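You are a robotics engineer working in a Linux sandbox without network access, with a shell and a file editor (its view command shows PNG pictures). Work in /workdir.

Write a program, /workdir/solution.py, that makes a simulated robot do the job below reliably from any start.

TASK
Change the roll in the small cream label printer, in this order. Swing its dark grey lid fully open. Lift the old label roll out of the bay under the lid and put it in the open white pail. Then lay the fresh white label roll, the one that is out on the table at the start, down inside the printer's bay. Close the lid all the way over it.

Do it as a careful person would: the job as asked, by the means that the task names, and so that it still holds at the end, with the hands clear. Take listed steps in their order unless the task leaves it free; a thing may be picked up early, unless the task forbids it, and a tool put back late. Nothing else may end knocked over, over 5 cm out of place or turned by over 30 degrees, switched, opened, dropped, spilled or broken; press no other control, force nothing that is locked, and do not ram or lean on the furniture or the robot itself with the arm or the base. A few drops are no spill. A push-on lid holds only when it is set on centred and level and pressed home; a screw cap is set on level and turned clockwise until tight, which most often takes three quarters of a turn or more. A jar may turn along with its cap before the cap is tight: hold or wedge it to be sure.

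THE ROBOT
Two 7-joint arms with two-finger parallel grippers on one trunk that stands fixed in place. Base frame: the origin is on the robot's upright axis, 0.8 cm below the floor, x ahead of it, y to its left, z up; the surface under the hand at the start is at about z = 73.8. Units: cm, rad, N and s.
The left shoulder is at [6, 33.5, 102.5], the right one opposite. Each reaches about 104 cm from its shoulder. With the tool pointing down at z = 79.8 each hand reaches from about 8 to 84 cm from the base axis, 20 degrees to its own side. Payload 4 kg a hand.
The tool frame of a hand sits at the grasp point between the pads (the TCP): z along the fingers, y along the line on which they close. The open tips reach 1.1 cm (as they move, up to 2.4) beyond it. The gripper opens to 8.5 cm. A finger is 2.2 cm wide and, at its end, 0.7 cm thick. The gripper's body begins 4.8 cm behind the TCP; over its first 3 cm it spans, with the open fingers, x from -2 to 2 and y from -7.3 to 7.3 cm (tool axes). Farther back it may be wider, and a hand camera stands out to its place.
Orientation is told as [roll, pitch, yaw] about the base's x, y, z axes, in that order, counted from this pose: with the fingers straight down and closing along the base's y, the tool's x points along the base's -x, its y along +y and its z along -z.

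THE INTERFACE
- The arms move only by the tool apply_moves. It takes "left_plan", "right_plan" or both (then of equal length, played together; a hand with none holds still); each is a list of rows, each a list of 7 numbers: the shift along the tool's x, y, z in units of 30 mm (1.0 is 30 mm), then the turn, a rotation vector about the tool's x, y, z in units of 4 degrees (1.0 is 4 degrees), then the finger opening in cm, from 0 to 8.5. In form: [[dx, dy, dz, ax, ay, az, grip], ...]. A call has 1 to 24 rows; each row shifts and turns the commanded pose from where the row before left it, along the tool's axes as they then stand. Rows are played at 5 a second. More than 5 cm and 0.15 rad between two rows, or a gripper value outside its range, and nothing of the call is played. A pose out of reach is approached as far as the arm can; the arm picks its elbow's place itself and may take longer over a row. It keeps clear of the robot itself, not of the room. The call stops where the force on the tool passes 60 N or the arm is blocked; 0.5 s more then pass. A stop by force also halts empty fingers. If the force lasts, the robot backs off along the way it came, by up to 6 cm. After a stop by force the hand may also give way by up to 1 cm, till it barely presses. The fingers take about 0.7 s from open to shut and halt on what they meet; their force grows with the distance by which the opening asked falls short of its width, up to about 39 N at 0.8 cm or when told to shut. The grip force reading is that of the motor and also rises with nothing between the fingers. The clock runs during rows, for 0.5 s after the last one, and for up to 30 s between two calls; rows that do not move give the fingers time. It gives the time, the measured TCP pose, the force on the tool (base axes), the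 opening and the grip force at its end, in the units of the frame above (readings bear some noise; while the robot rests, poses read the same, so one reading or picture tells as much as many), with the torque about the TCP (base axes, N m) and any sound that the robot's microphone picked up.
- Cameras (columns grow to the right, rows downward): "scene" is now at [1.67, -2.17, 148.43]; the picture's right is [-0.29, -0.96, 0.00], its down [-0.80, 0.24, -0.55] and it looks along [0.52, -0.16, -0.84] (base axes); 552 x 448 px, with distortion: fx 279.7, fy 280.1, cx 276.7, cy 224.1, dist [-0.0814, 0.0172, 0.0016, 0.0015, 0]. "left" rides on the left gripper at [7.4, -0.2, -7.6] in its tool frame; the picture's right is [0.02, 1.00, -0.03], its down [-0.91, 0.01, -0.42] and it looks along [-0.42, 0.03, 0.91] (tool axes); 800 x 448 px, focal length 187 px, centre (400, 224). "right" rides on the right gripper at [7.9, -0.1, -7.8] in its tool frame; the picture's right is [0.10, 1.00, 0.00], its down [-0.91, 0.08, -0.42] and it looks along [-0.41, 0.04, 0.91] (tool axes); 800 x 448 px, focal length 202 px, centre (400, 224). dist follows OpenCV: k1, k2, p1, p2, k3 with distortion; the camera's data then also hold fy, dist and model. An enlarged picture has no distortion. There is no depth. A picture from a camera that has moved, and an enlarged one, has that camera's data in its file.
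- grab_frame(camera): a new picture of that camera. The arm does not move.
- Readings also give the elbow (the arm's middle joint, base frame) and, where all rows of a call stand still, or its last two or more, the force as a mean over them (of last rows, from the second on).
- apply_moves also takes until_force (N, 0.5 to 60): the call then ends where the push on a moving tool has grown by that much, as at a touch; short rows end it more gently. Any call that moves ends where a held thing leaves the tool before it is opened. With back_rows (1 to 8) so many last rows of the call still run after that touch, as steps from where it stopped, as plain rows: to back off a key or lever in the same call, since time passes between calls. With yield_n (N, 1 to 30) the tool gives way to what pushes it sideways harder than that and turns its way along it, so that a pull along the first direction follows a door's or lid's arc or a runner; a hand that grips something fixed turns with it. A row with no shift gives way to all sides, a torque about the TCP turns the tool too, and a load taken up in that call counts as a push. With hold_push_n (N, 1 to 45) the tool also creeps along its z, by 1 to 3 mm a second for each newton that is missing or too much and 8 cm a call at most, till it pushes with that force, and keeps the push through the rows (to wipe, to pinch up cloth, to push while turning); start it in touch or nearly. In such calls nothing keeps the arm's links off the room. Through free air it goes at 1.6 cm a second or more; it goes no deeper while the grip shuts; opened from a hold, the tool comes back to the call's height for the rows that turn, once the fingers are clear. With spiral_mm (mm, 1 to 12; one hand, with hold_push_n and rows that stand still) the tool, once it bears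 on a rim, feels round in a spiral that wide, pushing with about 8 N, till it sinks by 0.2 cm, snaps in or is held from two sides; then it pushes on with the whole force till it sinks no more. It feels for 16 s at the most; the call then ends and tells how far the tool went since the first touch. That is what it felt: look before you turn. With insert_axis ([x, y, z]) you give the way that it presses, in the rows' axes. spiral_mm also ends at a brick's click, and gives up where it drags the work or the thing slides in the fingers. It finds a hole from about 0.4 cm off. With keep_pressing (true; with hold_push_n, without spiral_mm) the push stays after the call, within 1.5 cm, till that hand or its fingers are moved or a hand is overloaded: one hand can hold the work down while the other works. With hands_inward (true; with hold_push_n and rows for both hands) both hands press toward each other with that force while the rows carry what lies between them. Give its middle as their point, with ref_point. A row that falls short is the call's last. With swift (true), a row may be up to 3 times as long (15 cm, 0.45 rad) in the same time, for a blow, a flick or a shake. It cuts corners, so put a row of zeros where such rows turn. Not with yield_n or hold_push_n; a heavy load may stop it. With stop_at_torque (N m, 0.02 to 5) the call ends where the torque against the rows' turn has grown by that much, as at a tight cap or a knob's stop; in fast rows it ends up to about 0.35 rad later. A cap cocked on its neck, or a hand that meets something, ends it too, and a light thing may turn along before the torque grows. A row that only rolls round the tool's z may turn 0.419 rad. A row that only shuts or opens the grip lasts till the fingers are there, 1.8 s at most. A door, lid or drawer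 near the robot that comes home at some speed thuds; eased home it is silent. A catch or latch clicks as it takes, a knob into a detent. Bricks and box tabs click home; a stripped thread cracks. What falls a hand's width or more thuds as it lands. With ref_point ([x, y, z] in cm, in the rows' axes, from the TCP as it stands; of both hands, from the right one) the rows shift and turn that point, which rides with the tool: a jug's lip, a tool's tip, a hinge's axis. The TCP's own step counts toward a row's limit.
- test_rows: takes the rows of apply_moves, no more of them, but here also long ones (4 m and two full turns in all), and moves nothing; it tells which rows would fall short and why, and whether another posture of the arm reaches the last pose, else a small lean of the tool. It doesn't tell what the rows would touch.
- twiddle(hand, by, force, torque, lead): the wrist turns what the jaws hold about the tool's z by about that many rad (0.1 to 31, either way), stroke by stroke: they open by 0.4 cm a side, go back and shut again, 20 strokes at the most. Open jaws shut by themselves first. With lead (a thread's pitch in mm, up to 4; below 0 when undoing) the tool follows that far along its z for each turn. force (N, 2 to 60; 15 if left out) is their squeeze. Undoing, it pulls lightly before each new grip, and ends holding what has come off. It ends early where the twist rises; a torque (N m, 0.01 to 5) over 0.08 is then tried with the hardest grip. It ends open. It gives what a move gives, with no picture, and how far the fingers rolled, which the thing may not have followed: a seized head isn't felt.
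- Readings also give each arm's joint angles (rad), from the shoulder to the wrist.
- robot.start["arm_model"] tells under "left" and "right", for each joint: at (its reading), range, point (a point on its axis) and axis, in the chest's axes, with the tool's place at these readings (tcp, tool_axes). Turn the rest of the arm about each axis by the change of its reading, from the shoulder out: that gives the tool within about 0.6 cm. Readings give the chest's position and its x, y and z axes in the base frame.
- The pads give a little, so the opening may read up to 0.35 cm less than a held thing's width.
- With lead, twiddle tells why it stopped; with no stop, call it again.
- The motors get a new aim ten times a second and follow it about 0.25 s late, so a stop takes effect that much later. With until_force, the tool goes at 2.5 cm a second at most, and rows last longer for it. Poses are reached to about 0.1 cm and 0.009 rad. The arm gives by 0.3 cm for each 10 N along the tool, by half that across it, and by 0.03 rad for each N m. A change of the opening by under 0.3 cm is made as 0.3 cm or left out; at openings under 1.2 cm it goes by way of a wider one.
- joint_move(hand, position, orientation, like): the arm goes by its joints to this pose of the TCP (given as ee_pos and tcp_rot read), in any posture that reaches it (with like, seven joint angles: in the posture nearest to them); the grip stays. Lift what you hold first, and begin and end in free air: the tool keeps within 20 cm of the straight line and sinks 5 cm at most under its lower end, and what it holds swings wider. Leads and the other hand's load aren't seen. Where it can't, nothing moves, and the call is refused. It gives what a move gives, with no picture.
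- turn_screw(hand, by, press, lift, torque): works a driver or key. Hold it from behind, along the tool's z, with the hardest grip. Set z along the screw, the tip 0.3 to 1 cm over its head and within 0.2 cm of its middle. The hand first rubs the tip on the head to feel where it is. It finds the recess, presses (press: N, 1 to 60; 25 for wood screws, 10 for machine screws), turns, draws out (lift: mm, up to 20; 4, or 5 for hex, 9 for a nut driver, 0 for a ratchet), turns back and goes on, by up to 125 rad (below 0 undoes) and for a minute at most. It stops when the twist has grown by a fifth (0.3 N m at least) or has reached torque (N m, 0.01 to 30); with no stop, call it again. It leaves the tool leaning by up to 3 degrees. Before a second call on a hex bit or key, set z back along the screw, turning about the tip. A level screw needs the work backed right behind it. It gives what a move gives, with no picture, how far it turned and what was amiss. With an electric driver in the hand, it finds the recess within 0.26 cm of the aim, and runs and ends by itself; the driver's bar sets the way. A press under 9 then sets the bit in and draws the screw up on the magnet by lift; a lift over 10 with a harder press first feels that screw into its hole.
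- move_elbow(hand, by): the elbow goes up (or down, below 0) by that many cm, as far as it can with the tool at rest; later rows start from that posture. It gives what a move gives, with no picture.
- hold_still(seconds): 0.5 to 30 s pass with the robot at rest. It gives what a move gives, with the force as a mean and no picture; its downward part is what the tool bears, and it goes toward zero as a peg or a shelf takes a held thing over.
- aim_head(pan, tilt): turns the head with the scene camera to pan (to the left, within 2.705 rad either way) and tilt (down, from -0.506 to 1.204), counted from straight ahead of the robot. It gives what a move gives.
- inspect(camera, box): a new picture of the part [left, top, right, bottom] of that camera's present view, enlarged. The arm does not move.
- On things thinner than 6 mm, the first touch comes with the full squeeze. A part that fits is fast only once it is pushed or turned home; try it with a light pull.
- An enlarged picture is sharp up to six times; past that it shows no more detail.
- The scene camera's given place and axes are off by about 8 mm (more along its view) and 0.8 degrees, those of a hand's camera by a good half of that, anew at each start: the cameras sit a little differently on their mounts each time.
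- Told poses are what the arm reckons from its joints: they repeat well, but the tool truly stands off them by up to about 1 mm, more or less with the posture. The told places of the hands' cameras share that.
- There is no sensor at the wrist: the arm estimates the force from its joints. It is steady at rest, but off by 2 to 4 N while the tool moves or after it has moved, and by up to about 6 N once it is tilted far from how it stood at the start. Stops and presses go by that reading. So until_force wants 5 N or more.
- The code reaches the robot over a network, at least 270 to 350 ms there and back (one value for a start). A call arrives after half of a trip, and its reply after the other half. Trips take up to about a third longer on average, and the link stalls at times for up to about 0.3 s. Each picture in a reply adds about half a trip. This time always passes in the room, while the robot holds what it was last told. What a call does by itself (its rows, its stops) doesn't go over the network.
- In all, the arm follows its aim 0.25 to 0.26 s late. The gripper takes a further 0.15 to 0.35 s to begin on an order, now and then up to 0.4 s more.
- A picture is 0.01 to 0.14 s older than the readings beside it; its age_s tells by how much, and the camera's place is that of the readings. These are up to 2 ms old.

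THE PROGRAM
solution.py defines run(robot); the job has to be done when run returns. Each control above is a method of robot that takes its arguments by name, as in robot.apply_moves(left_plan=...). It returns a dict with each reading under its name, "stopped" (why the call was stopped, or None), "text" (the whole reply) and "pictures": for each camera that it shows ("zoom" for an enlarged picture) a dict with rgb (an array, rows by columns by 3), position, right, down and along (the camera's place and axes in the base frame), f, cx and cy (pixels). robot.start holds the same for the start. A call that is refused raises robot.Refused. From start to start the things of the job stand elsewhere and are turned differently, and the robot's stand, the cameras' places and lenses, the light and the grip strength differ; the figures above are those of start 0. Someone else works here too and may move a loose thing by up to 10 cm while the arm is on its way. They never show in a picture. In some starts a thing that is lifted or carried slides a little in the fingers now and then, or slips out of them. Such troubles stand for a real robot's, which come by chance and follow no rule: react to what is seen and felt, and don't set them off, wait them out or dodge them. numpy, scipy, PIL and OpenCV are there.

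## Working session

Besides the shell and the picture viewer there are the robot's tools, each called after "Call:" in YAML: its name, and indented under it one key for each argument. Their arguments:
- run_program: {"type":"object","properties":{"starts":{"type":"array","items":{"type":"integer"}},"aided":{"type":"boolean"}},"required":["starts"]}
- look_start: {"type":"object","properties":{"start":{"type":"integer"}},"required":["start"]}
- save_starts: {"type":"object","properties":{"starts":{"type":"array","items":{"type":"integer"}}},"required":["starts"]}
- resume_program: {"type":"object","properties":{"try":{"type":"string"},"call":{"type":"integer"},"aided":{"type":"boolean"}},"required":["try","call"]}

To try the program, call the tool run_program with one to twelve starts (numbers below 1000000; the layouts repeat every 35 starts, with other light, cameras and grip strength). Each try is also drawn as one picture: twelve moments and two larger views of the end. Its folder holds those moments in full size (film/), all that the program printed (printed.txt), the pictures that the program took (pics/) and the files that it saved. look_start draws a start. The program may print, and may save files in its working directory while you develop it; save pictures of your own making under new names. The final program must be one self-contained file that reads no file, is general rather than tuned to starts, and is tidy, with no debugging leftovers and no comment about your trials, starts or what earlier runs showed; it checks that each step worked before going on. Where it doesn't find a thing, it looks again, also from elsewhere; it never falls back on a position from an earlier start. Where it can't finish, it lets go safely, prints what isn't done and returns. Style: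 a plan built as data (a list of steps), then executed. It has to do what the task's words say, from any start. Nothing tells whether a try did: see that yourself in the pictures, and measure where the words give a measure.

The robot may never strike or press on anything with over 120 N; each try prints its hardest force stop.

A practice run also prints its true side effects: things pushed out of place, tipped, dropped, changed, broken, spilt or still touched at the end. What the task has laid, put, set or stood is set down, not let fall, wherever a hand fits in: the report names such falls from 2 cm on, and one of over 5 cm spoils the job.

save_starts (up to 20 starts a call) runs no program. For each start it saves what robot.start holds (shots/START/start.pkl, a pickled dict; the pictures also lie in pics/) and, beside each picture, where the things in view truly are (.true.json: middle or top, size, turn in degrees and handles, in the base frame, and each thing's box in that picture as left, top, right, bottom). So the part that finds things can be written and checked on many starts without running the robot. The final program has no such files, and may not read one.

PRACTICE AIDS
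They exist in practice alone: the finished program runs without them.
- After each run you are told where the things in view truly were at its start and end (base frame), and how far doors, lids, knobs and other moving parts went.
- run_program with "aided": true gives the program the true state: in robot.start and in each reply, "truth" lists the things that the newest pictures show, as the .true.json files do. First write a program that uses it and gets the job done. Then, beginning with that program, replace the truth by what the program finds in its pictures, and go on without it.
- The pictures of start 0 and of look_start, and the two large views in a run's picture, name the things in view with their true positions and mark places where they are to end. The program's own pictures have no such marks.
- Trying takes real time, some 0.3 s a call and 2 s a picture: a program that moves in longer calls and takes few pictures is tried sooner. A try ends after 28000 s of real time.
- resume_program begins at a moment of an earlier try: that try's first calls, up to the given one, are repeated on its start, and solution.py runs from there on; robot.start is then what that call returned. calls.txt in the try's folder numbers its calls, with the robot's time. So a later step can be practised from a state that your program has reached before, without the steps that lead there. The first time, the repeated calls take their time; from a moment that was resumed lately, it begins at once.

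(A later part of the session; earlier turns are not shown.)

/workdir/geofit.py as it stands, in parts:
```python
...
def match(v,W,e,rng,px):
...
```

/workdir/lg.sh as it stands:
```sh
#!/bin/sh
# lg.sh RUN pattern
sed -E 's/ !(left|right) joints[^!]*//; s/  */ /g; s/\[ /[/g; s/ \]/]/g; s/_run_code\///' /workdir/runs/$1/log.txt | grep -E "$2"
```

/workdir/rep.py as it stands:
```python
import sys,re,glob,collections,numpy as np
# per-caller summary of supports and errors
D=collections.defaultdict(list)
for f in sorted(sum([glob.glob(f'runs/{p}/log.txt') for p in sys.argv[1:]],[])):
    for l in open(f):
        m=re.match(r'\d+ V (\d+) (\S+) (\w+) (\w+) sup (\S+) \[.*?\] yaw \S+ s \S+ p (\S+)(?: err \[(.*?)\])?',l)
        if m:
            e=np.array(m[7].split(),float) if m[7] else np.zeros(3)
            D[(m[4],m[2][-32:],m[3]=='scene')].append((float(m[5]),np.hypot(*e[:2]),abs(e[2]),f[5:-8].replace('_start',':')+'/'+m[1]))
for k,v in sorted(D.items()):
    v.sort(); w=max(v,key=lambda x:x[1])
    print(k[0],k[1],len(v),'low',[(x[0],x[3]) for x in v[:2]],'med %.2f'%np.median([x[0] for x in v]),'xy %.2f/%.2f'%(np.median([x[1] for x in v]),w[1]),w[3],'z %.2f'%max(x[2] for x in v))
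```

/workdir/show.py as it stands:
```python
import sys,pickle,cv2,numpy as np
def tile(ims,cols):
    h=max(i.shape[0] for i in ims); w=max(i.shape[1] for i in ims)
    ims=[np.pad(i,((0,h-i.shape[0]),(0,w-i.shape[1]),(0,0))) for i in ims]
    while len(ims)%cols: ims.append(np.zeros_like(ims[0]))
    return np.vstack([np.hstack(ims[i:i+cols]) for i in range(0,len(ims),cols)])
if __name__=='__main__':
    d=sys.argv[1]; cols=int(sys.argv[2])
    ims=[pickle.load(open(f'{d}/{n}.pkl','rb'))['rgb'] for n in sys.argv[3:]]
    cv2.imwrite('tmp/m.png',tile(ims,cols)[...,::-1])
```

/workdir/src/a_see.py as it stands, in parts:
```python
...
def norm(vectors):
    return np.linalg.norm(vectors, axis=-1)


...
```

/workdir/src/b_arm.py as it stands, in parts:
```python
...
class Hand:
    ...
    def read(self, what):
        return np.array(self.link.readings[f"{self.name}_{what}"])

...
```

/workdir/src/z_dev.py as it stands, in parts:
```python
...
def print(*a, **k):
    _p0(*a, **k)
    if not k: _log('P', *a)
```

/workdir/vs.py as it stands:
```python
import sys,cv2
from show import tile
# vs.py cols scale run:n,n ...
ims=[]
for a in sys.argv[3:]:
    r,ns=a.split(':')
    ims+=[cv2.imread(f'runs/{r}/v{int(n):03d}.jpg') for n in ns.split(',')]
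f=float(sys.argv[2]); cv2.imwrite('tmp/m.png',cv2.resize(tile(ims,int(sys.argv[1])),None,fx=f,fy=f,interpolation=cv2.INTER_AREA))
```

Call:
run_program:
  starts: [71,79,81,43,48,53,55,56,57,58,61,63]

```text
start 71: the program ran to its end; ended at 383 s after 181 calls; force stops 0; side effects: none; picture: runs/020_start71/film.png
truly, at the start (base frame, cm): printer lid middle [80.8, -6.4, 92.7], turned to 7.9 degrees (shut 0.0, open 105.0); label roll middle [79.9, -6.3, 86.3], turned -7.0 degrees; small pail middle [35.4, -34.6, 88.3], turned -108.0 degrees; label roll middle [60.9, 18.3, 84.4], turned 145.0 degrees; print key middle [70.7, -8.2, 90.0], slid to -0.0 (shut 0.0, open 0.3); printer switch middle [71.5, -2.4, 90.0], turned to -12.0 degrees (shut -12.0, open 12.0)
truly, at the end (base frame, cm): printer lid middle [80.6, -6.5, 91.8], turned to -0.0 degrees (shut 0.0, open 105.0); label roll middle [35.9, -34.6, 85.3], turned 179.0 degrees; small pail middle [35.4, -34.6, 88.3], turned -108.0 degrees; label roll middle [79.5, -6.4, 86.4], turned 175.0 degrees; printer roll bay top [80.6, -6.5, 82.6], turned -95.0 degrees; sealer arm middle [89.4, -53.1, 101.5], turned to -22.0 degrees (shut -22.0, open 0.0)
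truly, parts that move: printer lid turns from 0 (shut) to 105 (open) degrees: 7.9 at the start, -0 to 105 on the way, -0 at the end; print key slides from 0 (shut) to 3 (open) mm: -0 at the start, -0 to -0 on the way, -0 at the end; printer switch turns from -12 (shut) to 12 (open) degrees: -12 at the start, -12 to -12 on the way, -12 at the end; sealer arm turns from -22 (shut) to 0 (open) degrees: -22 at the start, -22 to -22 on the way, -22 at the end
The roll is changed.

start 79: the program ran to its end; ended at 384 s after 192 calls; force stops 0; side effects: none; picture: runs/020_start79/film.png
truly, at the start (base frame, cm): printer lid middle [76.8, 5.5, 93.1], turned to 13.3 degrees (shut 0.0, open 105.0); label roll middle [75.6, 5.6, 86.2], turned -4.0 degrees; small pail middle [28.2, -43.2, 88.1], turned -175.0 degrees; label roll middle [35.6, 29.3, 84.2], turned -154.0 degrees; printer switch middle [67.0, 9.2, 89.8], turned to -12.0 degrees (shut -12.0, open 12.0); print key middle [66.5, 3.3, 89.8], slid to -0.0 (shut 0.0, open 0.3); label printer middle [70.5, 6.0, 85.2], turned -94.0 degrees
truly, at the end (base frame, cm): printer lid middle [76.6, 5.6, 91.7], turned to -0.0 degrees (shut 0.0, open 105.0); label roll middle [28.4, -43.1, 85.2], turned 169.0 degrees; small pail middle [28.3, -43.2, 88.1], turned -175.0 degrees; printer roll bay top [76.6, 5.6, 82.4], turned -94.0 degrees; sealer arm middle [87.0, -41.0, 101.4], turned to -22.0 degrees (shut -22.0, open 0.0)
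truly, parts that move: printer lid turns from 0 (shut) to 105 (open) degrees: 13.3 at the start, -0 to 105 on the way, -0 at the end; printer switch turns from -12 (shut) to 12 (open) degrees: -12 at the start, -12 to -12 on the way, -12 at the end; print key slides from 0 (shut) to 3 (open) mm: -0 at the start, -0 to -0 on the way, -0 at the end; sealer arm turns from -22 (shut) to 0 (open) degrees: -22 at the start, -22 to -22 on the way, -22 at the end
The roll is changed.

start 81: the program ran to its end; ended at 411 s after 193 calls; force stops 0; side effects: none; picture: runs/020_start81/film.png
truly, at the start (base frame, cm): printer lid middle [77.9, 11.9, 92.1], turned to -0.0 degrees (shut 0.0, open 105.0); small pail middle [33.5, -34.8, 88.5], turned -65.0 degrees; label roll middle [43.5, 37.9, 84.6], turned -176.0 degrees; printer switch middle [68.5, 14.9, 90.2], turned to -12.0 degrees (shut -12.0, open 12.0); print key middle [68.4, 8.9, 90.2], slid to -0.0 (shut 0.0, open 0.3); label printer middle [72.3, 11.9, 85.6], turned -90.0 degrees
truly, at the end (base frame, cm): printer lid middle [78.2, 12.1, 92.1], turned to -0.0 degrees (shut 0.0, open 105.0); label roll middle [33.1, -34.6, 85.5], turned 178.0 degrees; small pail middle [33.5, -34.8, 88.5], turned -65.0 degrees
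truly, parts that move: printer lid turns from 0 (shut) to 105 (open) degrees: -0 at the start, -0 to 105 on the way, -0 at the end; printer switch turns from -12 (shut) to 12 (open) degrees: -12 at the start, -12 to -12 on the way, -12 at the end; print key slides from 0 (shut) to 3 (open) mm: -0 at the start, -0 to -0 on the way, -0 at the end; sealer arm turns from -22 (shut) to 0 (open) degrees: -22 at the start, -22 to -22 on the way, -22 at the end
The roll is changed.

start 43: the program ran to its end; ended at 383 s after 184 calls; force stops 0; side effects: none; picture: runs/020_start43/film.png
truly, at the start (base frame, cm): printer lid middle [76.1, -0.2, 91.9], turned to 14.5 degrees (shut 0.0, open 105.0); label roll middle [74.8, 0.0, 85.0], turned -6.0 degrees; small pail middle [35.1, -38.4, 87.0], turned 73.0 degrees; label roll middle [54.8, 15.8, 83.1], turned -128.0 degrees; printer switch middle [66.6, 3.8, 88.6], turned to -12.0 degrees (shut -12.0, open 12.0); print key middle [65.9, -2.0, 88.6], slid to -0.0 (shut 0.0, open 0.3); label printer middle [70.0, 0.5, 84.1], turned -96.0 degrees
truly, at the end (base frame, cm): printer lid middle [75.6, -0.1, 90.4], turned to -0.0 degrees (shut 0.0, open 105.0); label roll middle [35.5, -38.3, 84.0], turned 175.0 degrees; small pail middle [35.2, -38.4, 87.0], turned 73.0 degrees; label roll middle [75.1, -0.1, 85.1], turned 175.0 degrees; printer roll bay top [75.6, -0.1, 81.3], turned -95.0 degrees; sealer arm middle [84.5, -45.8, 99.9], turned to -22.0 degrees (shut -22.0, open 0.0)
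truly, parts that move: printer lid turns from 0 (shut) to 105 (open) degrees: 14.5 at the start, -0 to 105 on the way, -0 at the end; printer switch turns from -12 (shut) to 12 (open) degrees: -12 at the start, -12 to -12 on the way, -12 at the end; print key slides from 0 (shut) to 3 (open) mm: -0 at the start, -0 to -0 on the way, -0 at the end; sealer arm turns from -22 (shut) to 0 (open) degrees: -22 at the start, -22 to -22 on the way, -22 at the end
The roll is changed.

start 48: the program ran to its end; ended at 392 s after 193 calls; force stops 0; side effects: none; picture: runs/020_start48/film.png
truly, at the start (base frame, cm): printer lid middle [75.7, 0.1, 92.4], turned to 16.4 degrees (shut 0.0, open 105.0); label roll middle [74.4, 0.2, 85.3], turned -2.0 degrees; small pail middle [34.2, -29.6, 87.2], turned -146.0 degrees; label roll middle [42.1, 18.7, 83.4], turned -165.0 degrees; printer switch middle [65.8, 3.4, 88.9], turned to -12.0 degrees (shut -12.0, open 12.0); print key middle [65.5, -2.5, 88.9], slid to -0.0 (shut 0.0, open 0.3); label printer middle [69.4, 0.3, 84.4], turned -92.0 degrees
truly, at the end (base frame, cm): printer lid middle [75.3, 0.3, 90.8], turned to -0.0 degrees (shut 0.0, open 105.0); label roll middle [35.3, -29.5, 84.3], turned -176.0 degrees; small pail middle [34.2, -29.6, 87.2], turned -146.0 degrees; printer roll bay top [75.4, 0.3, 81.6], turned -91.0 degrees; sealer arm middle [87.7, -45.1, 100.3], turned to -22.0 degrees (shut -22.0, open 0.0)
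truly, parts that move: printer lid turns from 0 (shut) to 105 (open) degrees: 16.4 at the start, -0 to 105 on the way, -0 at the end; printer switch turns from -12 (shut) to 12 (open) degrees: -12 at the start, -12 to -12 on the way, -12 at the end; print key slides from 0 (shut) to 3 (open) mm: -0 at the start, -0 to -0 on the way, -0 at the end; sealer arm turns from -22 (shut) to 0 (open) degrees: -22 at the start, -22 to -22 on the way, -22 at the end
The roll is changed.

start 53: the program ran to its end; ended at 402 s after 205 calls; force stops 0; side effects: none; picture: runs/020_start53/film.png
truly, at the start (base frame, cm): printer lid middle [71.6, 2.1, 89.5], turned to -0.0 degrees (shut 0.0, open 105.0); small pail middle [32.0, -46.8, 86.1], turned -42.0 degrees; label roll middle [43.2, 12.4, 82.2], turned 144.0 degrees; printer switch middle [62.6, 5.4, 87.7], turned to -12.0 degrees (shut -12.0, open 12.0); print key middle [62.3, -0.4, 87.7], slid to -0.0 (shut 0.0, open 0.3); label printer middle [66.1, 2.3, 83.2], turned -93.0 degrees
truly, at the end (base frame, cm): printer lid middle [71.8, 2.5, 89.5], turned to -0.0 degrees (shut 0.0, open 105.0); label roll middle [32.6, -46.9, 83.2], turned 166.0 degrees; small pail middle [32.0, -46.8, 86.1], turned -42.0 degrees; printer roll bay top [71.8, 2.5, 80.5], turned -91.0 degrees; sealer arm middle [83.5, -42.5, 98.9], turned to -22.0 degrees (shut -22.0, open 0.0)
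truly, parts that move: printer lid turns from 0 (shut) to 105 (open) degrees: -0 at the start, -0 to 105 on the way, -0 at the end; printer switch turns from -12 (shut) to 12 (open) degrees: -12 at the start, -12 to -12 on the way, -12 at the end; print key slides from 0 (shut) to 3 (open) mm: -0 at the start, -0 to -0 on the way, -0 at the end; sealer arm turns from -22 (shut) to 0 (open) degrees: -22 at the start, -22 to -22 on the way, -22 at the end
The roll is changed.

start 55: the program ran to its end; ended at 368 s after 179 calls; force stops 0; side effects: none; picture: runs/020_start55/film.png
truly, at the start (base frame, cm): printer lid middle [74.2, -0.2, 90.4], turned to 10.8 degrees (shut 0.0, open 105.0); label roll middle [73.2, -0.1, 83.9], turned -2.0 degrees; small pail middle [30.4, -24.2, 85.8], turned -178.0 degrees; label roll middle [31.0, 12.0, 82.0], turned -90.0 degrees; printer switch middle [64.8, 3.1, 87.5], turned to -12.0 degrees (shut -12.0, open 12.0); print key middle [64.5, -2.6, 87.5], slid to -0.0 (shut 0.0, open 0.3); label printer middle [68.3, 0.1, 83.0], turned -92.0 degrees
truly, at the end (base frame, cm): printer lid middle [73.8, -0.2, 89.3], turned to -0.0 degrees (shut 0.0, open 105.0); label roll middle [30.9, -24.0, 83.0], turned -169.0 degrees; small pail middle [30.4, -24.2, 85.8], turned -178.0 degrees; label roll middle [73.0, -0.1, 84.0], turned -2.0 degrees; printer roll bay top [73.8, -0.2, 80.3], turned -92.0 degrees; sealer arm middle [85.8, -44.5, 98.6], turned to -22.0 degrees (shut -22.0, open 0.0)
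truly, parts that move: printer lid turns from 0 (shut) to 105 (open) degrees: 10.8 at the start, -0 to 105 on the way, -0 at the end; printer switch turns from -12 (shut) to 12 (open) degrees: -12 at the start, -12 to -12 on the way, -12 at the end; print key slides from 0 (shut) to 3 (open) mm: -0 at the start, -0 to -0 on the way, -0 at the end; sealer arm turns from -22 (shut) to 0 (open) degrees: -22 at the start, -22 to -22 on the way, -22 at the end
The roll is changed.

start 56: the program ran to its end; ended at 388 s after 187 calls; force stops 0; side effects: none; picture: runs/020_start56/film.png
truly, at the start (base frame, cm): printer lid middle [77.0, 0.3, 92.7], turned to 16.7 degrees (shut 0.0, open 105.0); label roll middle [75.6, 0.4, 85.5], turned -5.0 degrees; small pail middle [31.5, -50.8, 87.4], turned 94.0 degrees; label roll middle [55.3, 27.5, 83.5], turned -64.0 degrees; printer switch middle [67.1, 4.2, 89.1], turned to -12.0 degrees (shut -12.0, open 12.0); print key middle [66.5, -1.7, 89.1], slid to -0.0 (shut 0.0, open 0.3); label printer middle [70.6, 0.9, 84.5], turned -95.0 degrees
truly, at the end (base frame, cm): printer lid middle [76.4, 0.5, 91.0], turned to -0.0 degrees (shut 0.0, open 105.0); label roll middle [31.6, -50.8, 84.4], turned 163.0 degrees; small pail middle [31.5, -50.8, 87.4], turned 94.0 degrees; printer roll bay top [76.4, 0.5, 81.7], turned -94.0 degrees; sealer arm middle [86.4, -46.0, 100.6], turned to -22.0 degrees (shut -22.0, open 0.0)
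truly, parts that move: printer lid turns from 0 (shut) to 105 (open) degrees: 16.7 at the start, -0 to 105 on the way, -0 at the end; printer switch turns from -12 (shut) to 12 (open) degrees: -12 at the start, -12 to -12 on the way, -12 at the end; print key slides from 0 (shut) to 3 (open) mm: -0 at the start, -0 to -0 on the way, -0 at the end; sealer arm turns from -22 (shut) to 0 (open) degrees: -22 at the start, -22 to -22 on the way, -22 at the end
The roll is changed.

start 57: the program ran to its end; ended at 407 s after 205 calls; force stops 0; side effects: none; picture: runs/020_start57/film.png
truly, at the start (base frame, cm): printer lid middle [75.5, -3.8, 91.1], turned to -0.0 degrees (shut 0.0, open 105.0); small pail middle [33.6, -22.5, 87.6], turned 49.0 degrees; label roll middle [55.9, 22.2, 83.7], turned -1.0 degrees; printer switch middle [66.7, 0.2, 89.3], turned to -12.0 degrees (shut -12.0, open 12.0)
truly, at the end (base frame, cm): printer lid middle [76.0, -3.9, 91.1], turned to -0.0 degrees (shut 0.0, open 105.0); label roll middle [34.4, -22.3, 84.7], turned -169.0 degrees; small pail middle [33.6, -22.4, 87.6], turned 49.0 degrees; label roll middle [75.6, -3.8, 85.7], turned -6.0 degrees; printer roll bay top [76.0, -3.9, 81.9], turned -96.0 degrees; sealer arm middle [84.6, -49.7, 100.6], turned to -22.0 degrees (shut -22.0, open 0.0); bag sealer middle [68.3, -47.2, 86.0], turned -96.0 degrees
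truly, parts that move: printer lid turns from 0 (shut) to 105 (open) degrees: -0 at the start, -0 to 105 on the way, -0 at the end; printer switch turns from -12 (shut) to 12 (open) degrees: -12 at the start, -12 to -12 on the way, -12 at the end; sealer arm turns from -22 (shut) to 0 (open) degrees: -22 at the start, -22 to -22 on the way, -22 at the end; print key slides from 0 (shut) to 3 (open) mm: -0 at the start, -0 to -0 on the way, -0 at the end
The roll is changed.

start 58: the program ran to its end; ended at 355 s after 183 calls; force stops 0; side effects: none; picture: runs/020_start58/film.png
truly, at the start (base frame, cm): printer lid middle [79.1, 4.8, 82.1], turned to 12.8 degrees (shut 0.0, open 105.0); label roll middle [78.1, 4.9, 76.0], turned 0.0 degrees; small pail middle [45.3, -20.9, 77.8], turned -130.0 degrees; label roll middle [54.6, 37.2, 74.3], turned 172.0 degrees
truly, at the end (base frame, cm): printer lid middle [78.8, 4.9, 80.9], turned to -0.0 degrees (shut 0.0, open 105.0); label roll middle [45.2, -20.9, 75.1], turned -171.0 degrees; small pail middle [45.4, -20.9, 77.8], turned -130.0 degrees; printer roll bay top [78.8, 4.9, 72.7], turned -90.0 degrees
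truly, parts that move: printer lid turns from 0 (shut) to 105 (open) degrees: 12.8 at the start, -0 to 105 on the way, -0 at the end; printer switch turns from -12 (shut) to 12 (open) degrees: -12 at the start, -12 to -12 on the way, -12 at the end; print key slides from 0 (shut) to 3 (open) mm: -0 at the start, -0 to -0 on the way, -0 at the end; sealer arm turns from -22 (shut) to 0 (open) degrees: -22 at the start, -22 to -22 on the way, -22 at the end
The roll is changed.

start 61: the program ran to its end; ended at 363 s after 181 calls; force stops 0; side effects: none; picture: runs/020_start61/film.png
truly, at the start (base frame, cm): printer lid middle [75.4, 5.3, 82.0], turned to 9.2 degrees (shut 0.0, open 105.0); label roll middle [74.5, 5.3, 76.2], turned 0.0 degrees; small pail middle [42.3, -8.2, 78.0], turned -104.0 degrees; label roll middle [41.5, 33.4, 74.5], turned 42.0 degrees; print key middle [66.7, 2.7, 79.5], slid to -0.0 (shut 0.0, open 0.3); printer switch middle [66.7, 8.0, 79.5], turned to -12.0 degrees (shut -12.0, open 12.0); label printer middle [70.1, 5.3, 75.4], turned -90.0 degrees
truly, at the end (base frame, cm): printer lid middle [75.2, 5.5, 81.1], turned to -0.0 degrees (shut 0.0, open 105.0); label roll middle [42.6, -8.0, 75.3], turned -162.0 degrees; small pail middle [42.3, -8.2, 78.0], turned -104.0 degrees; printer roll bay top [75.2, 5.5, 72.9], turned -89.0 degrees
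truly, parts that move: printer lid turns from 0 (shut) to 105 (open) degrees: 9.2 at the start, -0 to 105 on the way, -0 at the end; print key slides from 0 (shut) to 3 (open) mm: -0 at the start, -0 to -0 on the way, -0 at the end; printer switch turns from -12 (shut) to 12 (open) degrees: -12 at the start, -12 to -12 on the way, -12 at the end; sealer arm turns from -22 (shut) to 0 (open) degrees: -22 at the start, -22 to -22 on the way, -22 at the end
The roll is changed.

start 63: the program ran to its end; ended at 375 s after 191 calls; force stops 0; side effects: none; picture: runs/020_start63/film.png
truly, at the start (base frame, cm): printer lid middle [76.9, 4.1, 83.7], turned to 15.6 degrees (shut 0.0, open 105.0); label roll middle [75.7, 4.2, 77.3], turned -5.0 degrees; small pail middle [34.5, -27.2, 79.1], turned -139.0 degrees; label roll middle [50.7, 30.7, 75.6], turned -70.0 degrees; print key middle [67.6, 2.2, 80.6], slid to -0.0 (shut 0.0, open 0.3)
truly, at the end (base frame, cm): printer lid middle [76.4, 4.1, 82.3], turned to -0.0 degrees (shut 0.0, open 105.0); label roll middle [34.7, -27.2, 76.4], turned -174.0 degrees; small pail middle [34.5, -27.2, 79.1], turned -139.0 degrees; printer roll bay top [76.4, 4.1, 73.9], turned -96.0 degrees
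truly, parts that move: printer lid turns from 0 (shut) to 105 (open) degrees: 15.6 at the start, -0 to 105 on the way, -0 at the end; print key slides from 0 (shut) to 3 (open) mm: -0 at the start, -0 to -0 on the way, -0 at the end; printer switch turns from -12 (shut) to 12 (open) degrees: -12 at the start, -12 to -12 on the way, -12 at the end; sealer arm turns from -22 (shut) to 0 (open) degrees: -22 at the start, -22 to -22 on the way, -22 at the end
The roll is changed.
```

```bash
cd /workdir && python3 rep.py '020*' | cut -c1-170 | sed 's/xy .*//' ; A=""; for r in runs/020_*; do n=$(grep -E " V .*seen_in.* roll " $r/log.txt | tail -1 | awk '{print $3}'); A="$A $(basename $r):$n"; done; python3 vs.py 4 0.42 $A
```

```text
pail find/look/sight 24 low [(0.93, '020:43/30'), (0.93, '020:43/42')] med 0.95 
pail set_in_pail/approach/confirmed 24 low [(0.87, '020:61/35'), (0.87, '020:61/36')] med 0.92 
pail spot/sweep/sight 47 low [(0.2, '020:57/16'), (0.21, '020:56/17')] med 0.31 
printer _run_code/measure_printer/sight 74 low [(0.14, '020:79/5'), (0.23, '020:79/6')] med 0.92 
printer find/look/sight 111 low [(0.75, '020:63/69'), (0.76, '020:63/38')] med 0.85 
printer lay_in_bay/approach/confirmed 24 low [(0.85, '020:71/52'), (0.85, '020:71/53')] med 0.95 
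printer measure_printer/sweep/sight 34 low [(0.06, '020:63/4'), (0.07, '020:48/2')] med 0.26 
printer n_code/measure_printer/<genexpr> 72 low [(0.83, '020:79/18'), (0.84, '020:79/13')] med 0.91 
printer n_code/measure_printer/<genexpr> 12 low [(0.8, '020:71/13'), (0.83, '020:61/8')] med 0.84 
printer ress_lid_home/approach/confirmed 24 low [(0.96, '020:53/77'), (0.96, '020:53/78')] med 0.97 
printer swing/approach/confirmed 96 low [(0.68, '020:61/62'), (0.68, '020:61/63')] med 0.90 
printer unlatch_lid/approach/confirmed 6 low [(0.85, '020:57/28'), (0.85, '020:57/29')] med 0.88 
roll find/look/sight 38 low [(0.27, '020:53/58'), (0.52, '020:53/57')] med 0.94 
roll lay_in_bay/regauge/confirmed 72 low [(0.47, '020:53/67'), (0.47, '020:61/58')] med 0.67 
roll seen_in/look/sight 24 low [(0.83, '020:43/43'), (0.83, '020:57/51')] med 0.91 
roll set_in_pail/regauge/confirmed 72 low [(0.45, '020:71/40'), (0.48, '020:71/41')] med 0.96 
roll spot/sweep/sight 44 low [(0.01, '020:57/24'), (0.02, '020:57/22')] med 0.46 
roll take/approach/confirmed 48 low [(0.78, '020:61/50'), (0.78, '020:61/51')] med 0.90 
roll tip_over/approach/confirmed 24 low [(0.84, '020:53/54'), (0.84, '020:53/55')] med 0.90 
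```

View /workdir/tmp/m.png

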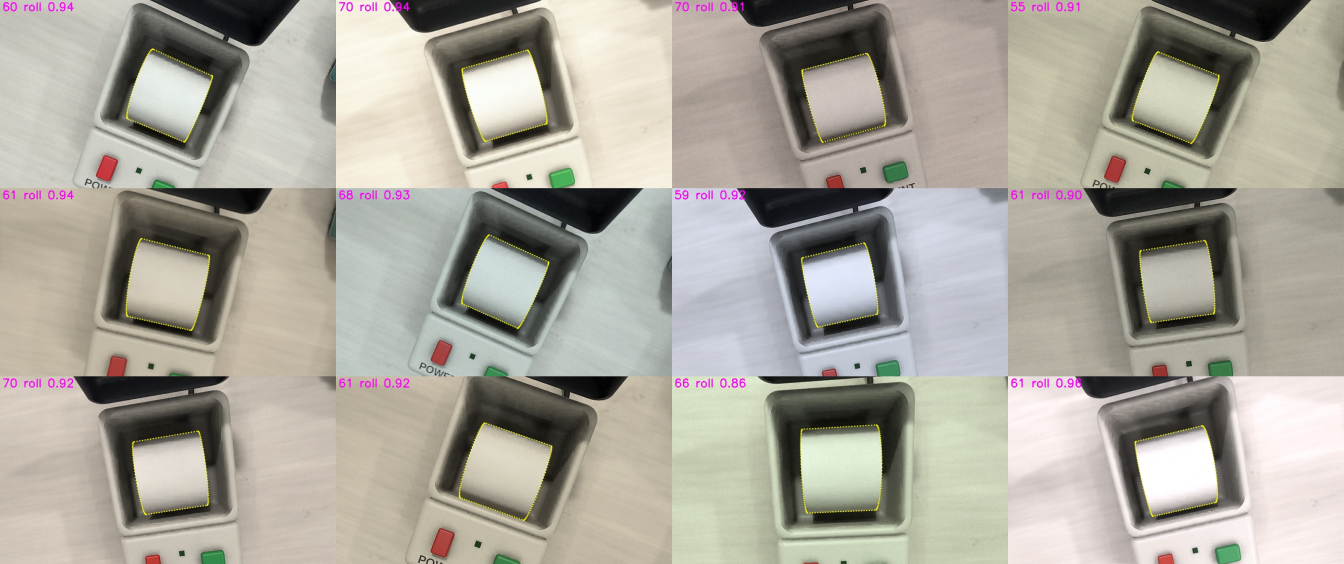

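View /workdir/runs/020_start61/film.png

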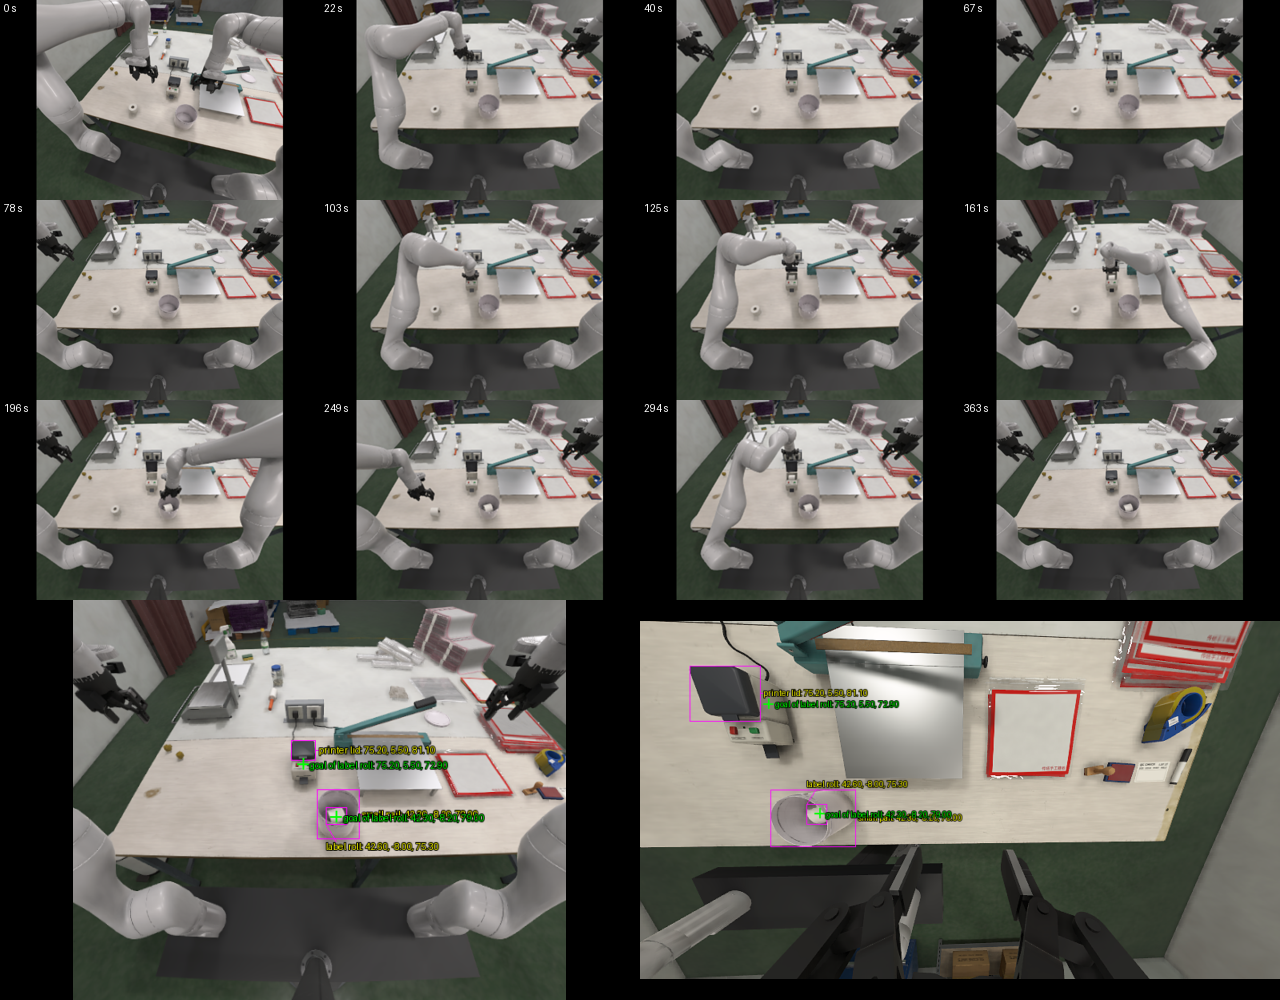

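```bash
cd /workdir && cat > dist.py <<'E'
import re,glob,sys,numpy as np
np.set_printoptions(precision=1,suppress=True)
for f in sorted(sum([glob.glob(f'runs/{p}/log.txt') for p in sys.argv[1:]],[])):
    V=[]
    for l in open(f):
        m=re.match(r'\d+ V (\d+) (\S+) (\w+) (\w+) sup (\S+) \[(.*?)\] yaw (\S+) s \S+ p (\S+)',l)
        if m: V.append((m[2],m[3],m[4],float(m[5]),np.array(m[6].split(),float),float(m[8]),int(m[1])))
    out=[]
    for kind in('roll','pail'):
        s=[v for v in V if v[2]==kind and 'spot' in v[0]]
        if not s: continue
        s=max(s,key=lambda v:v[3])
        t=[v for v in V if v[2]==kind and 'find' in v[0] and v[3]>.65 and (kind=='pail' or v[5]==0)]
        out.append(f'{kind} spot {s[3]:.2f} d={max([np.linalg.norm((v[4]-s[4])[:2]) for v in t] or [-1]):.1f}')
    P=[v[4] for v in V if v[2]=='printer' and 'find' in v[0] and v[3]>.65]
    if P: out.append('printer d=%.1f'%max(np.linalg.norm(p-P[0]) for p in P))
    # regauge vs hand
    hand=None; g=[]
    L=open(f).read().split('\n')
    for i,l in enumerate(L):
        m=re.match(r'\d+ M (\S+) (\w) \[(.*?)\]',l)
        if m: hand=np.array(m[3].split(),float)
        m=re.match(r'\d+ V (\d+) (\S*regauge\S*) (\w+) (\w+) sup (\S+) \[(.*?)\]',l)
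        if m and 'regauge' not in L[i+1]: g.append(f"{np.array(m[6].split(),float)-hand} {m[5]}")
    print(f[5:-8],*out,*g,'P:',sum(' P ' in l for l in L)-1)
E
python3 dist.py '019*' '020*'
```

```text
019_start35 roll spot 0.90 d=0.1 pail spot 0.81 d=0.3 printer d=0.5 [ 0.  0. -3.] 0.96 [ 0.6  0.  -2.8] 0.92 P: 0
019_start36 P: 5
019_start40 roll spot 0.93 d=0.1 pail spot 0.88 d=0.2 printer d=0.1 [-0.3 -0.1 -2.9] 0.98 [ 0.7  0.1 -2.9] 0.92 P: 0
019_start41 roll spot 0.91 d=0.3 pail spot 0.87 d=0.4 printer d=0.3 [-0.2  0.  -2.9] 0.97 [ 1.  -0.1 -3.1] 0.88 P: 0
019_start44 roll spot 0.87 d=0.2 pail spot 0.78 d=0.4 printer d=0.4 [-0.7  0.3 -3. ] 0.97 [ 0.7  0.1 -3.3] 0.89 P: 8
019_start46 roll spot 0.89 d=38.6 pail spot 0.84 d=0.4 printer d=0.5 [-0.6  0.  -2.7] 0.95 P: 6
019_start60 roll spot 0.92 d=0.3 pail spot 0.89 d=1.0 printer d=0.4 [ 0.1  0.1 -2.9] 0.96 [ 0.6  0.  -2.6] 0.88 P: 0
019_start62 roll spot 0.87 d=0.4 pail spot 0.79 d=0.5 printer d=0.6 [-0.2  0.1 -2.8] 0.97 [ 1.4  0.1 -2.9] 0.91 P: 1
020_start43 roll spot 0.92 d=0.1 pail spot 0.87 d=0.4 printer d=0.2 [-0.3  0.1 -3.9] 0.97 [ 0.6 -0.1 -2.8] 0.92 P: 0
020_start48 roll spot 0.83 d=0.2 pail spot 0.85 d=0.2 printer d=0.6 [ 0.   0.  -2.9] 0.97 [ 0.7 -0.1 -2.6] 0.91 P: 0
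020_start53 roll spot 0.84 d=0.1 pail spot 0.82 d=0.4 printer d=0.5 [-0.1  0.1 -2.9] 0.95 [ 0.7 -0.1 -2.7] 0.89 P: 0
020_start55 roll spot 0.90 d=0.1 pail spot 0.87 d=0.3 printer d=0.2 [-0.1  0.  -3.3] 0.97 [ 0.9  0.  -3.8] 0.89 P: 0
020_start56 roll spot 0.92 d=0.1 pail spot 0.84 d=0.3 printer d=0.4 [-0.3  0.1 -3.6] 0.97 [ 0.6 -0.1 -3.1] 0.87 P: 0
020_start57 roll spot 0.81 d=0.0 pail spot 0.78 d=0.1 printer d=0.5 [ 0.  -0.1 -2.9] 0.97 [ 1.  -0.1 -2.6] 0.91 P: 0
020_start58 roll spot 0.90 d=0.2 pail spot 0.85 d=0.4 printer d=0.3 [-0.3  0.1 -3.3] 0.98 [ 0.6  0.1 -2.9] 0.92 P: 0
020_start61 roll spot 0.88 d=0.1 pail spot 0.77 d=0.1 printer d=0.4 [-0.2 -0.1 -3.6] 0.97 [ 1.1  0.  -3.5] 0.89 P: 0
020_start63 roll spot 0.85 d=0.4 pail spot 0.83 d=0.1 printer d=0.1 [-0.2  0.  -3.1] 0.98 [ 0.7 -0.2 -2.7] 0.91 P: 0
020_start71 roll spot 0.91 d=0.0 pail spot 0.85 d=0.4 printer d=0.3 [ 0.   0.1 -2.8] 0.96 [ 1.2 -0.1 -2.6] 0.92 P: 0
020_start79 roll spot 0.94 d=0.2 pail spot 0.84 d=0.2 printer d=0.5 [-0.2  0.1 -2.7] 0.98 [ 1.  -0.1 -2.6] 0.91 P: 0
020_start81 roll spot 0.92 d=0.1 pail spot 0.87 d=0.2 printer d=0.4 [-1.   0.1 -3.4] 0.97 [ 0.8  0.  -2.7] 0.84 P: 0
```

```bash
cd /workdir && for n in 71 79 81 43 48 53 55 56 57 58 61 63; do echo -n "$n "; grep -E "spot.* roll" runs/020_start$n/log.txt | sort -k8 -r | head -1 | cut -d' ' -f7-; done; ls runs/020_start53 | grep -v '^v'; ./lg.sh 020_start53 '.' | awk '$1>=255 && $1<=330' | cut -c1-140
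```

```text
71 sup 0.91 [60.9 18.2 84.5] yaw 0.9 s 1.064 p 0.0
79 sup 0.94 [35.4 29.3 84.3] yaw -0.3 s 1.072 p 0.0
81 sup 0.92 [43.4 37.8 84.8] yaw 2.3 s 1.068 p 0.0
43 sup 0.92 [54.6 15.8 83.3] yaw 1.7 s 1.046 p 0.0
48 sup 0.83 [41.8 19.  82.9] yaw 2.8 s 1.061 p 0.0
53 sup 0.84 [43.2 12.5 82.3] yaw 0.9 s 1.038 p 0.0
55 sup 0.90 [31.1 12.  82.1] yaw 1.4 s 1.027 p 0.0
56 sup 0.92 [55.  27.6 83.4] yaw -2.3 s 1.069 p 0.0
57 sup 0.81 [55.8 22.2 83.9] yaw -0.8 s 1.051 p 0.0
58 sup 0.90 [54.8 37.2 74.2] yaw -2.2 s 0.943 p 0.0
61 sup 0.88 [41.5 33.3 74.5] yaw 1.9 s 0.950 p 0.0
63 sup 0.85 [50.3 30.6 75.8] yaw 2.3 s 0.959 p 0.0
calls.txt
film
film.png
log.txt
pics
printed.txt
solution.py
256 M take/tip_over/grip l [38.2 13.8 101.4] F [0 -1 0] w 8.51 0 q [0.5 0.1 -0.1 1.9 0.1 1. -0.4]
261 M tip_over/approach/travel l [43.1 16.5 88.6] F [-2 -2 -1] w 8.51 0 q [-0.4 0.7 -0.2 2.1 -1. 1. 2.6]
261 V 54 tip_over/approach/confirmed left roll sup 0.84 [43.2 12.5 82.3] yaw -0.4 s 1.038 p 0.0
261 V 55 tip_over/approach/confirmed left roll sup 0.84 [43.2 12.5 82.3] yaw -0.4 s 1.038 p 0.0
262 M tip_over/approach/go l [43.2 16.5 88.5] F [-3 -2 -1] w 8.51 0 q [-0.4 0.7 -0.2 2.1 -1. 1. 2.6]
266 M take/tip_over/go l [43.3 12.5 82.5] F [-2 0 -1] w 8.51 0 q [-0.4 0.9 -0.3 2.1 -1.2 0.8 2.8]
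268 M grab/seize/grip l [43.2 12.5 82.5] F [-2 0 0] w 7.39 66 q [-0.4 0.9 -0.3 2.1 -1.2 0.8 2.8]
272 M take/tip_over/travel l [43.1 12.3 85.9] F [2 2 0] w 7.39 66 q [1.2 0.9 0.6 1.5 0. 1.3 0.9]
273 M tip_over/set_down/go l [43.2 12.2 84.7] F [2 3 0] w 7.39 66 q [1.1 0.9 0.6 1.5 0. 1.2 0.9]
276 M take/tip_over/set_down l [43.2 12.2 82.9] F [3 2 2] w 7.39 66 q [1.1 0.9 0.6 1.5 0. 1.2 0.9] !stopped in row 12 (left hand): the force
278 M tip_over/set_down/grip l [43.2 12.2 82.9] F [3 2 2] w 8.48 0 q [1.1 0.9 0.6 1.5 0. 1.2 0.9]
280 M take/tip_over/nudge l [43.1 8.2 88.6] F [1 1 -2] w 8.48 0 q [1.2 0.9 0.6 1.4 0. 1.4 0.9]
284 M find/look/travel l [38.3 13.7 101.8] F [1 -2 1] w 8.48 0 q [1.4 0.1 1. 1.9 -0. 1. -0.2]
284 V 56 find/look/sight left roll sup 0.84 [42.9 12.5 82.9] yaw 89.6 s 1.038 p 90.0
284 V 57 find/look/sight left roll sup 0.52 [55.7 5.3 82.7] yaw -91.1 s 1.038 p 90.0
284 V 58 find/look/sight left roll sup 0.27 [35.2 13. 82.7] yaw -179.5 s 1.038 p 90.0
288 M take/grip l [38.3 13.7 101.8] F [1 -2 0] w 7.6 0 q [1.4 0.1 1. 1.9 -0. 1. -0.2]
290 M take/approach/travel l [42.4 12.6 91.5] F [0 -2 2] w 7.6 0 q [1.4 0.4 0.9 2.1 -0.3 0.6 -0.3]
290 V 59 take/approach/confirmed left roll sup 0.82 [42.9 12.5 82.8] yaw 89.7 s 1.038 p 90.0
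290 V 60 take/approach/confirmed left roll sup 0.82 [42.9 12.5 82.8] yaw 89.7 s 1.038 p 90.0
292 M take/approach/go l [42.3 12.5 91.6] F [-1 -1 0] w 7.6 0 q [1.4 0.4 0.9 2.1 -0.2 0.6 -0.3]
295 M take/go l [42.4 12.5 87.5] F [-2 -1 3] w 7.6 0 q [1.2 0.4 0.8 2.2 -0.3 0.4 -0.2]
296 M take/grip l [42.4 12.5 87.6] F [-2 -1 3] w 6.8 0 q [1.3 0.4 0.8 2.2 -0.3 0.4 -0.2]
298 M take l [42.3 12.6 85.6] F [0 0 3] w 6.8 0 q [1.2 0.5 0.7 2.2 -0.4 0.4 -0.2]
300 M grab/seize/grip l [42.3 12.5 85.6] F [0 -1 3] w 6.4 66 q [1.2 0.5 0.7 2.2 -0.4 0.4 -0.2]
303 M take/nudge l [42.4 12.5 93.6] F [1 0 -2] w 6.4 66 q [1.4 0.3 0.9 2.1 -0.2 0.6 -0.4]
305 M lay_in_bay/approach/travel l [70.4 2.5 96.8] F [-1 1 0] w 6.4 66 q [0.8 0.9 0.7 0.9 -0.5 1.2 -0.2]
305 V 61 lay_in_bay/approach/confirmed left printer sup 0.95 [77.8 2.2 87.7] yaw -1.7 s 1.038 p 104.9
305 V 62 lay_in_bay/approach/confirmed left printer sup 0.95 [77.8 2.2 87.7] yaw -1.7 s 1.038 p 104.9
307 M lay_in_bay/approach/go l [70.4 2.4 96.9] F [-1 0 -1] w 6.4 66 q [0.8 0.9 0.7 0.9 -0.5 1.1 -0.2]
307 V 63 lay_in_bay/regauge/confirmed left roll sup 0.89 [71.1 2.3 94.2] yaw -91.7 s 1.038 p 90.0
307 V 64 lay_in_bay/regauge/confirmed left roll sup 0.89 [71.1 2.3 94.2] yaw -91.7 s 1.038 p 90.0
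307 V 65 lay_in_bay/regauge/confirmed left roll sup 0.55 [71.1 2.6 92.8] yaw -91.4 s 1.038 p 90.0
307 V 66 lay_in_bay/regauge/confirmed left roll sup 0.51 [71.1 1.8 92.6] yaw -91.8 s 1.038 p 90.0
307 V 67 lay_in_bay/regauge/confirmed left roll sup 0.47 [71.1 1.5 91.6] yaw -91.7 s 1.038 p 90.0
307 V 68 lay_in_bay/regauge/confirmed left roll sup 0.89 [71.1 2.3 94.2] yaw -91.7 s 1.038 p 90.0
309 M lay_in_bay/go l [70.4 2.3 94.9] F [-1 -1 0] w 6.4 66 q [0.8 0.9 0.7 1. -0.5 1.1 -0.2]
313 M lay_in_bay/set_down/go l [70.4 2.3 88.7] F [-1 0 0] w 6.4 66 q [0.8 0.9 0.7 1.1 -0.5 0.9 -0.2]
317 M lay_in_bay/set_down l [70.5 2.3 87.] F [-2 0 1] w 6.4 67 q [0.8 1. 0.7 1.1 -0.5 0.9 -0.2] !stopped in row 12 (left hand): the force on
318 M lay_in_bay/set_down/grip l [70.4 2.4 87.1] F [-1 -1 0] w 6.85 0 q [0.8 1. 0.7 1.1 -0.5 0.9 -0.2]
321 M lay_in_bay/nudge l [70.5 2.3 97.] F [0 -1 0] w 6.85 0 q [0.8 0.9 0.7 0.9 -0.5 1.1 -0.2]
323 M find/look/travel l [55.3 5.6 103.2] F [0 -1 0] w 6.85 0 q [1.4 0.3 1. 1.9 -0.2 0.3 -0.2]
323 V 69 find/look/sight left printer sup 0.78 [77.7 2.2 87.7] yaw -1.7 s 1.038 p 104.8
328 M seen_in/look/travel l [65.6 3.7 103.2] F [0 0 0] w 6.85 0 q [0.7 0.8 0.5 0.8 -0.3 1.4 -0.1]
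328 V 70 seen_in/look/sight left roll sup 0.91 [70.3 2.2 84.5] yaw 88.1 s 1.038 p 90.0
330 M lower_lid/swing/grip l [65.5 3.7 103.2] F [0 0 0] w 5.52 0 q [0.7 0.8 0.5 0.8 -0.3 1.4 -0.1]
```

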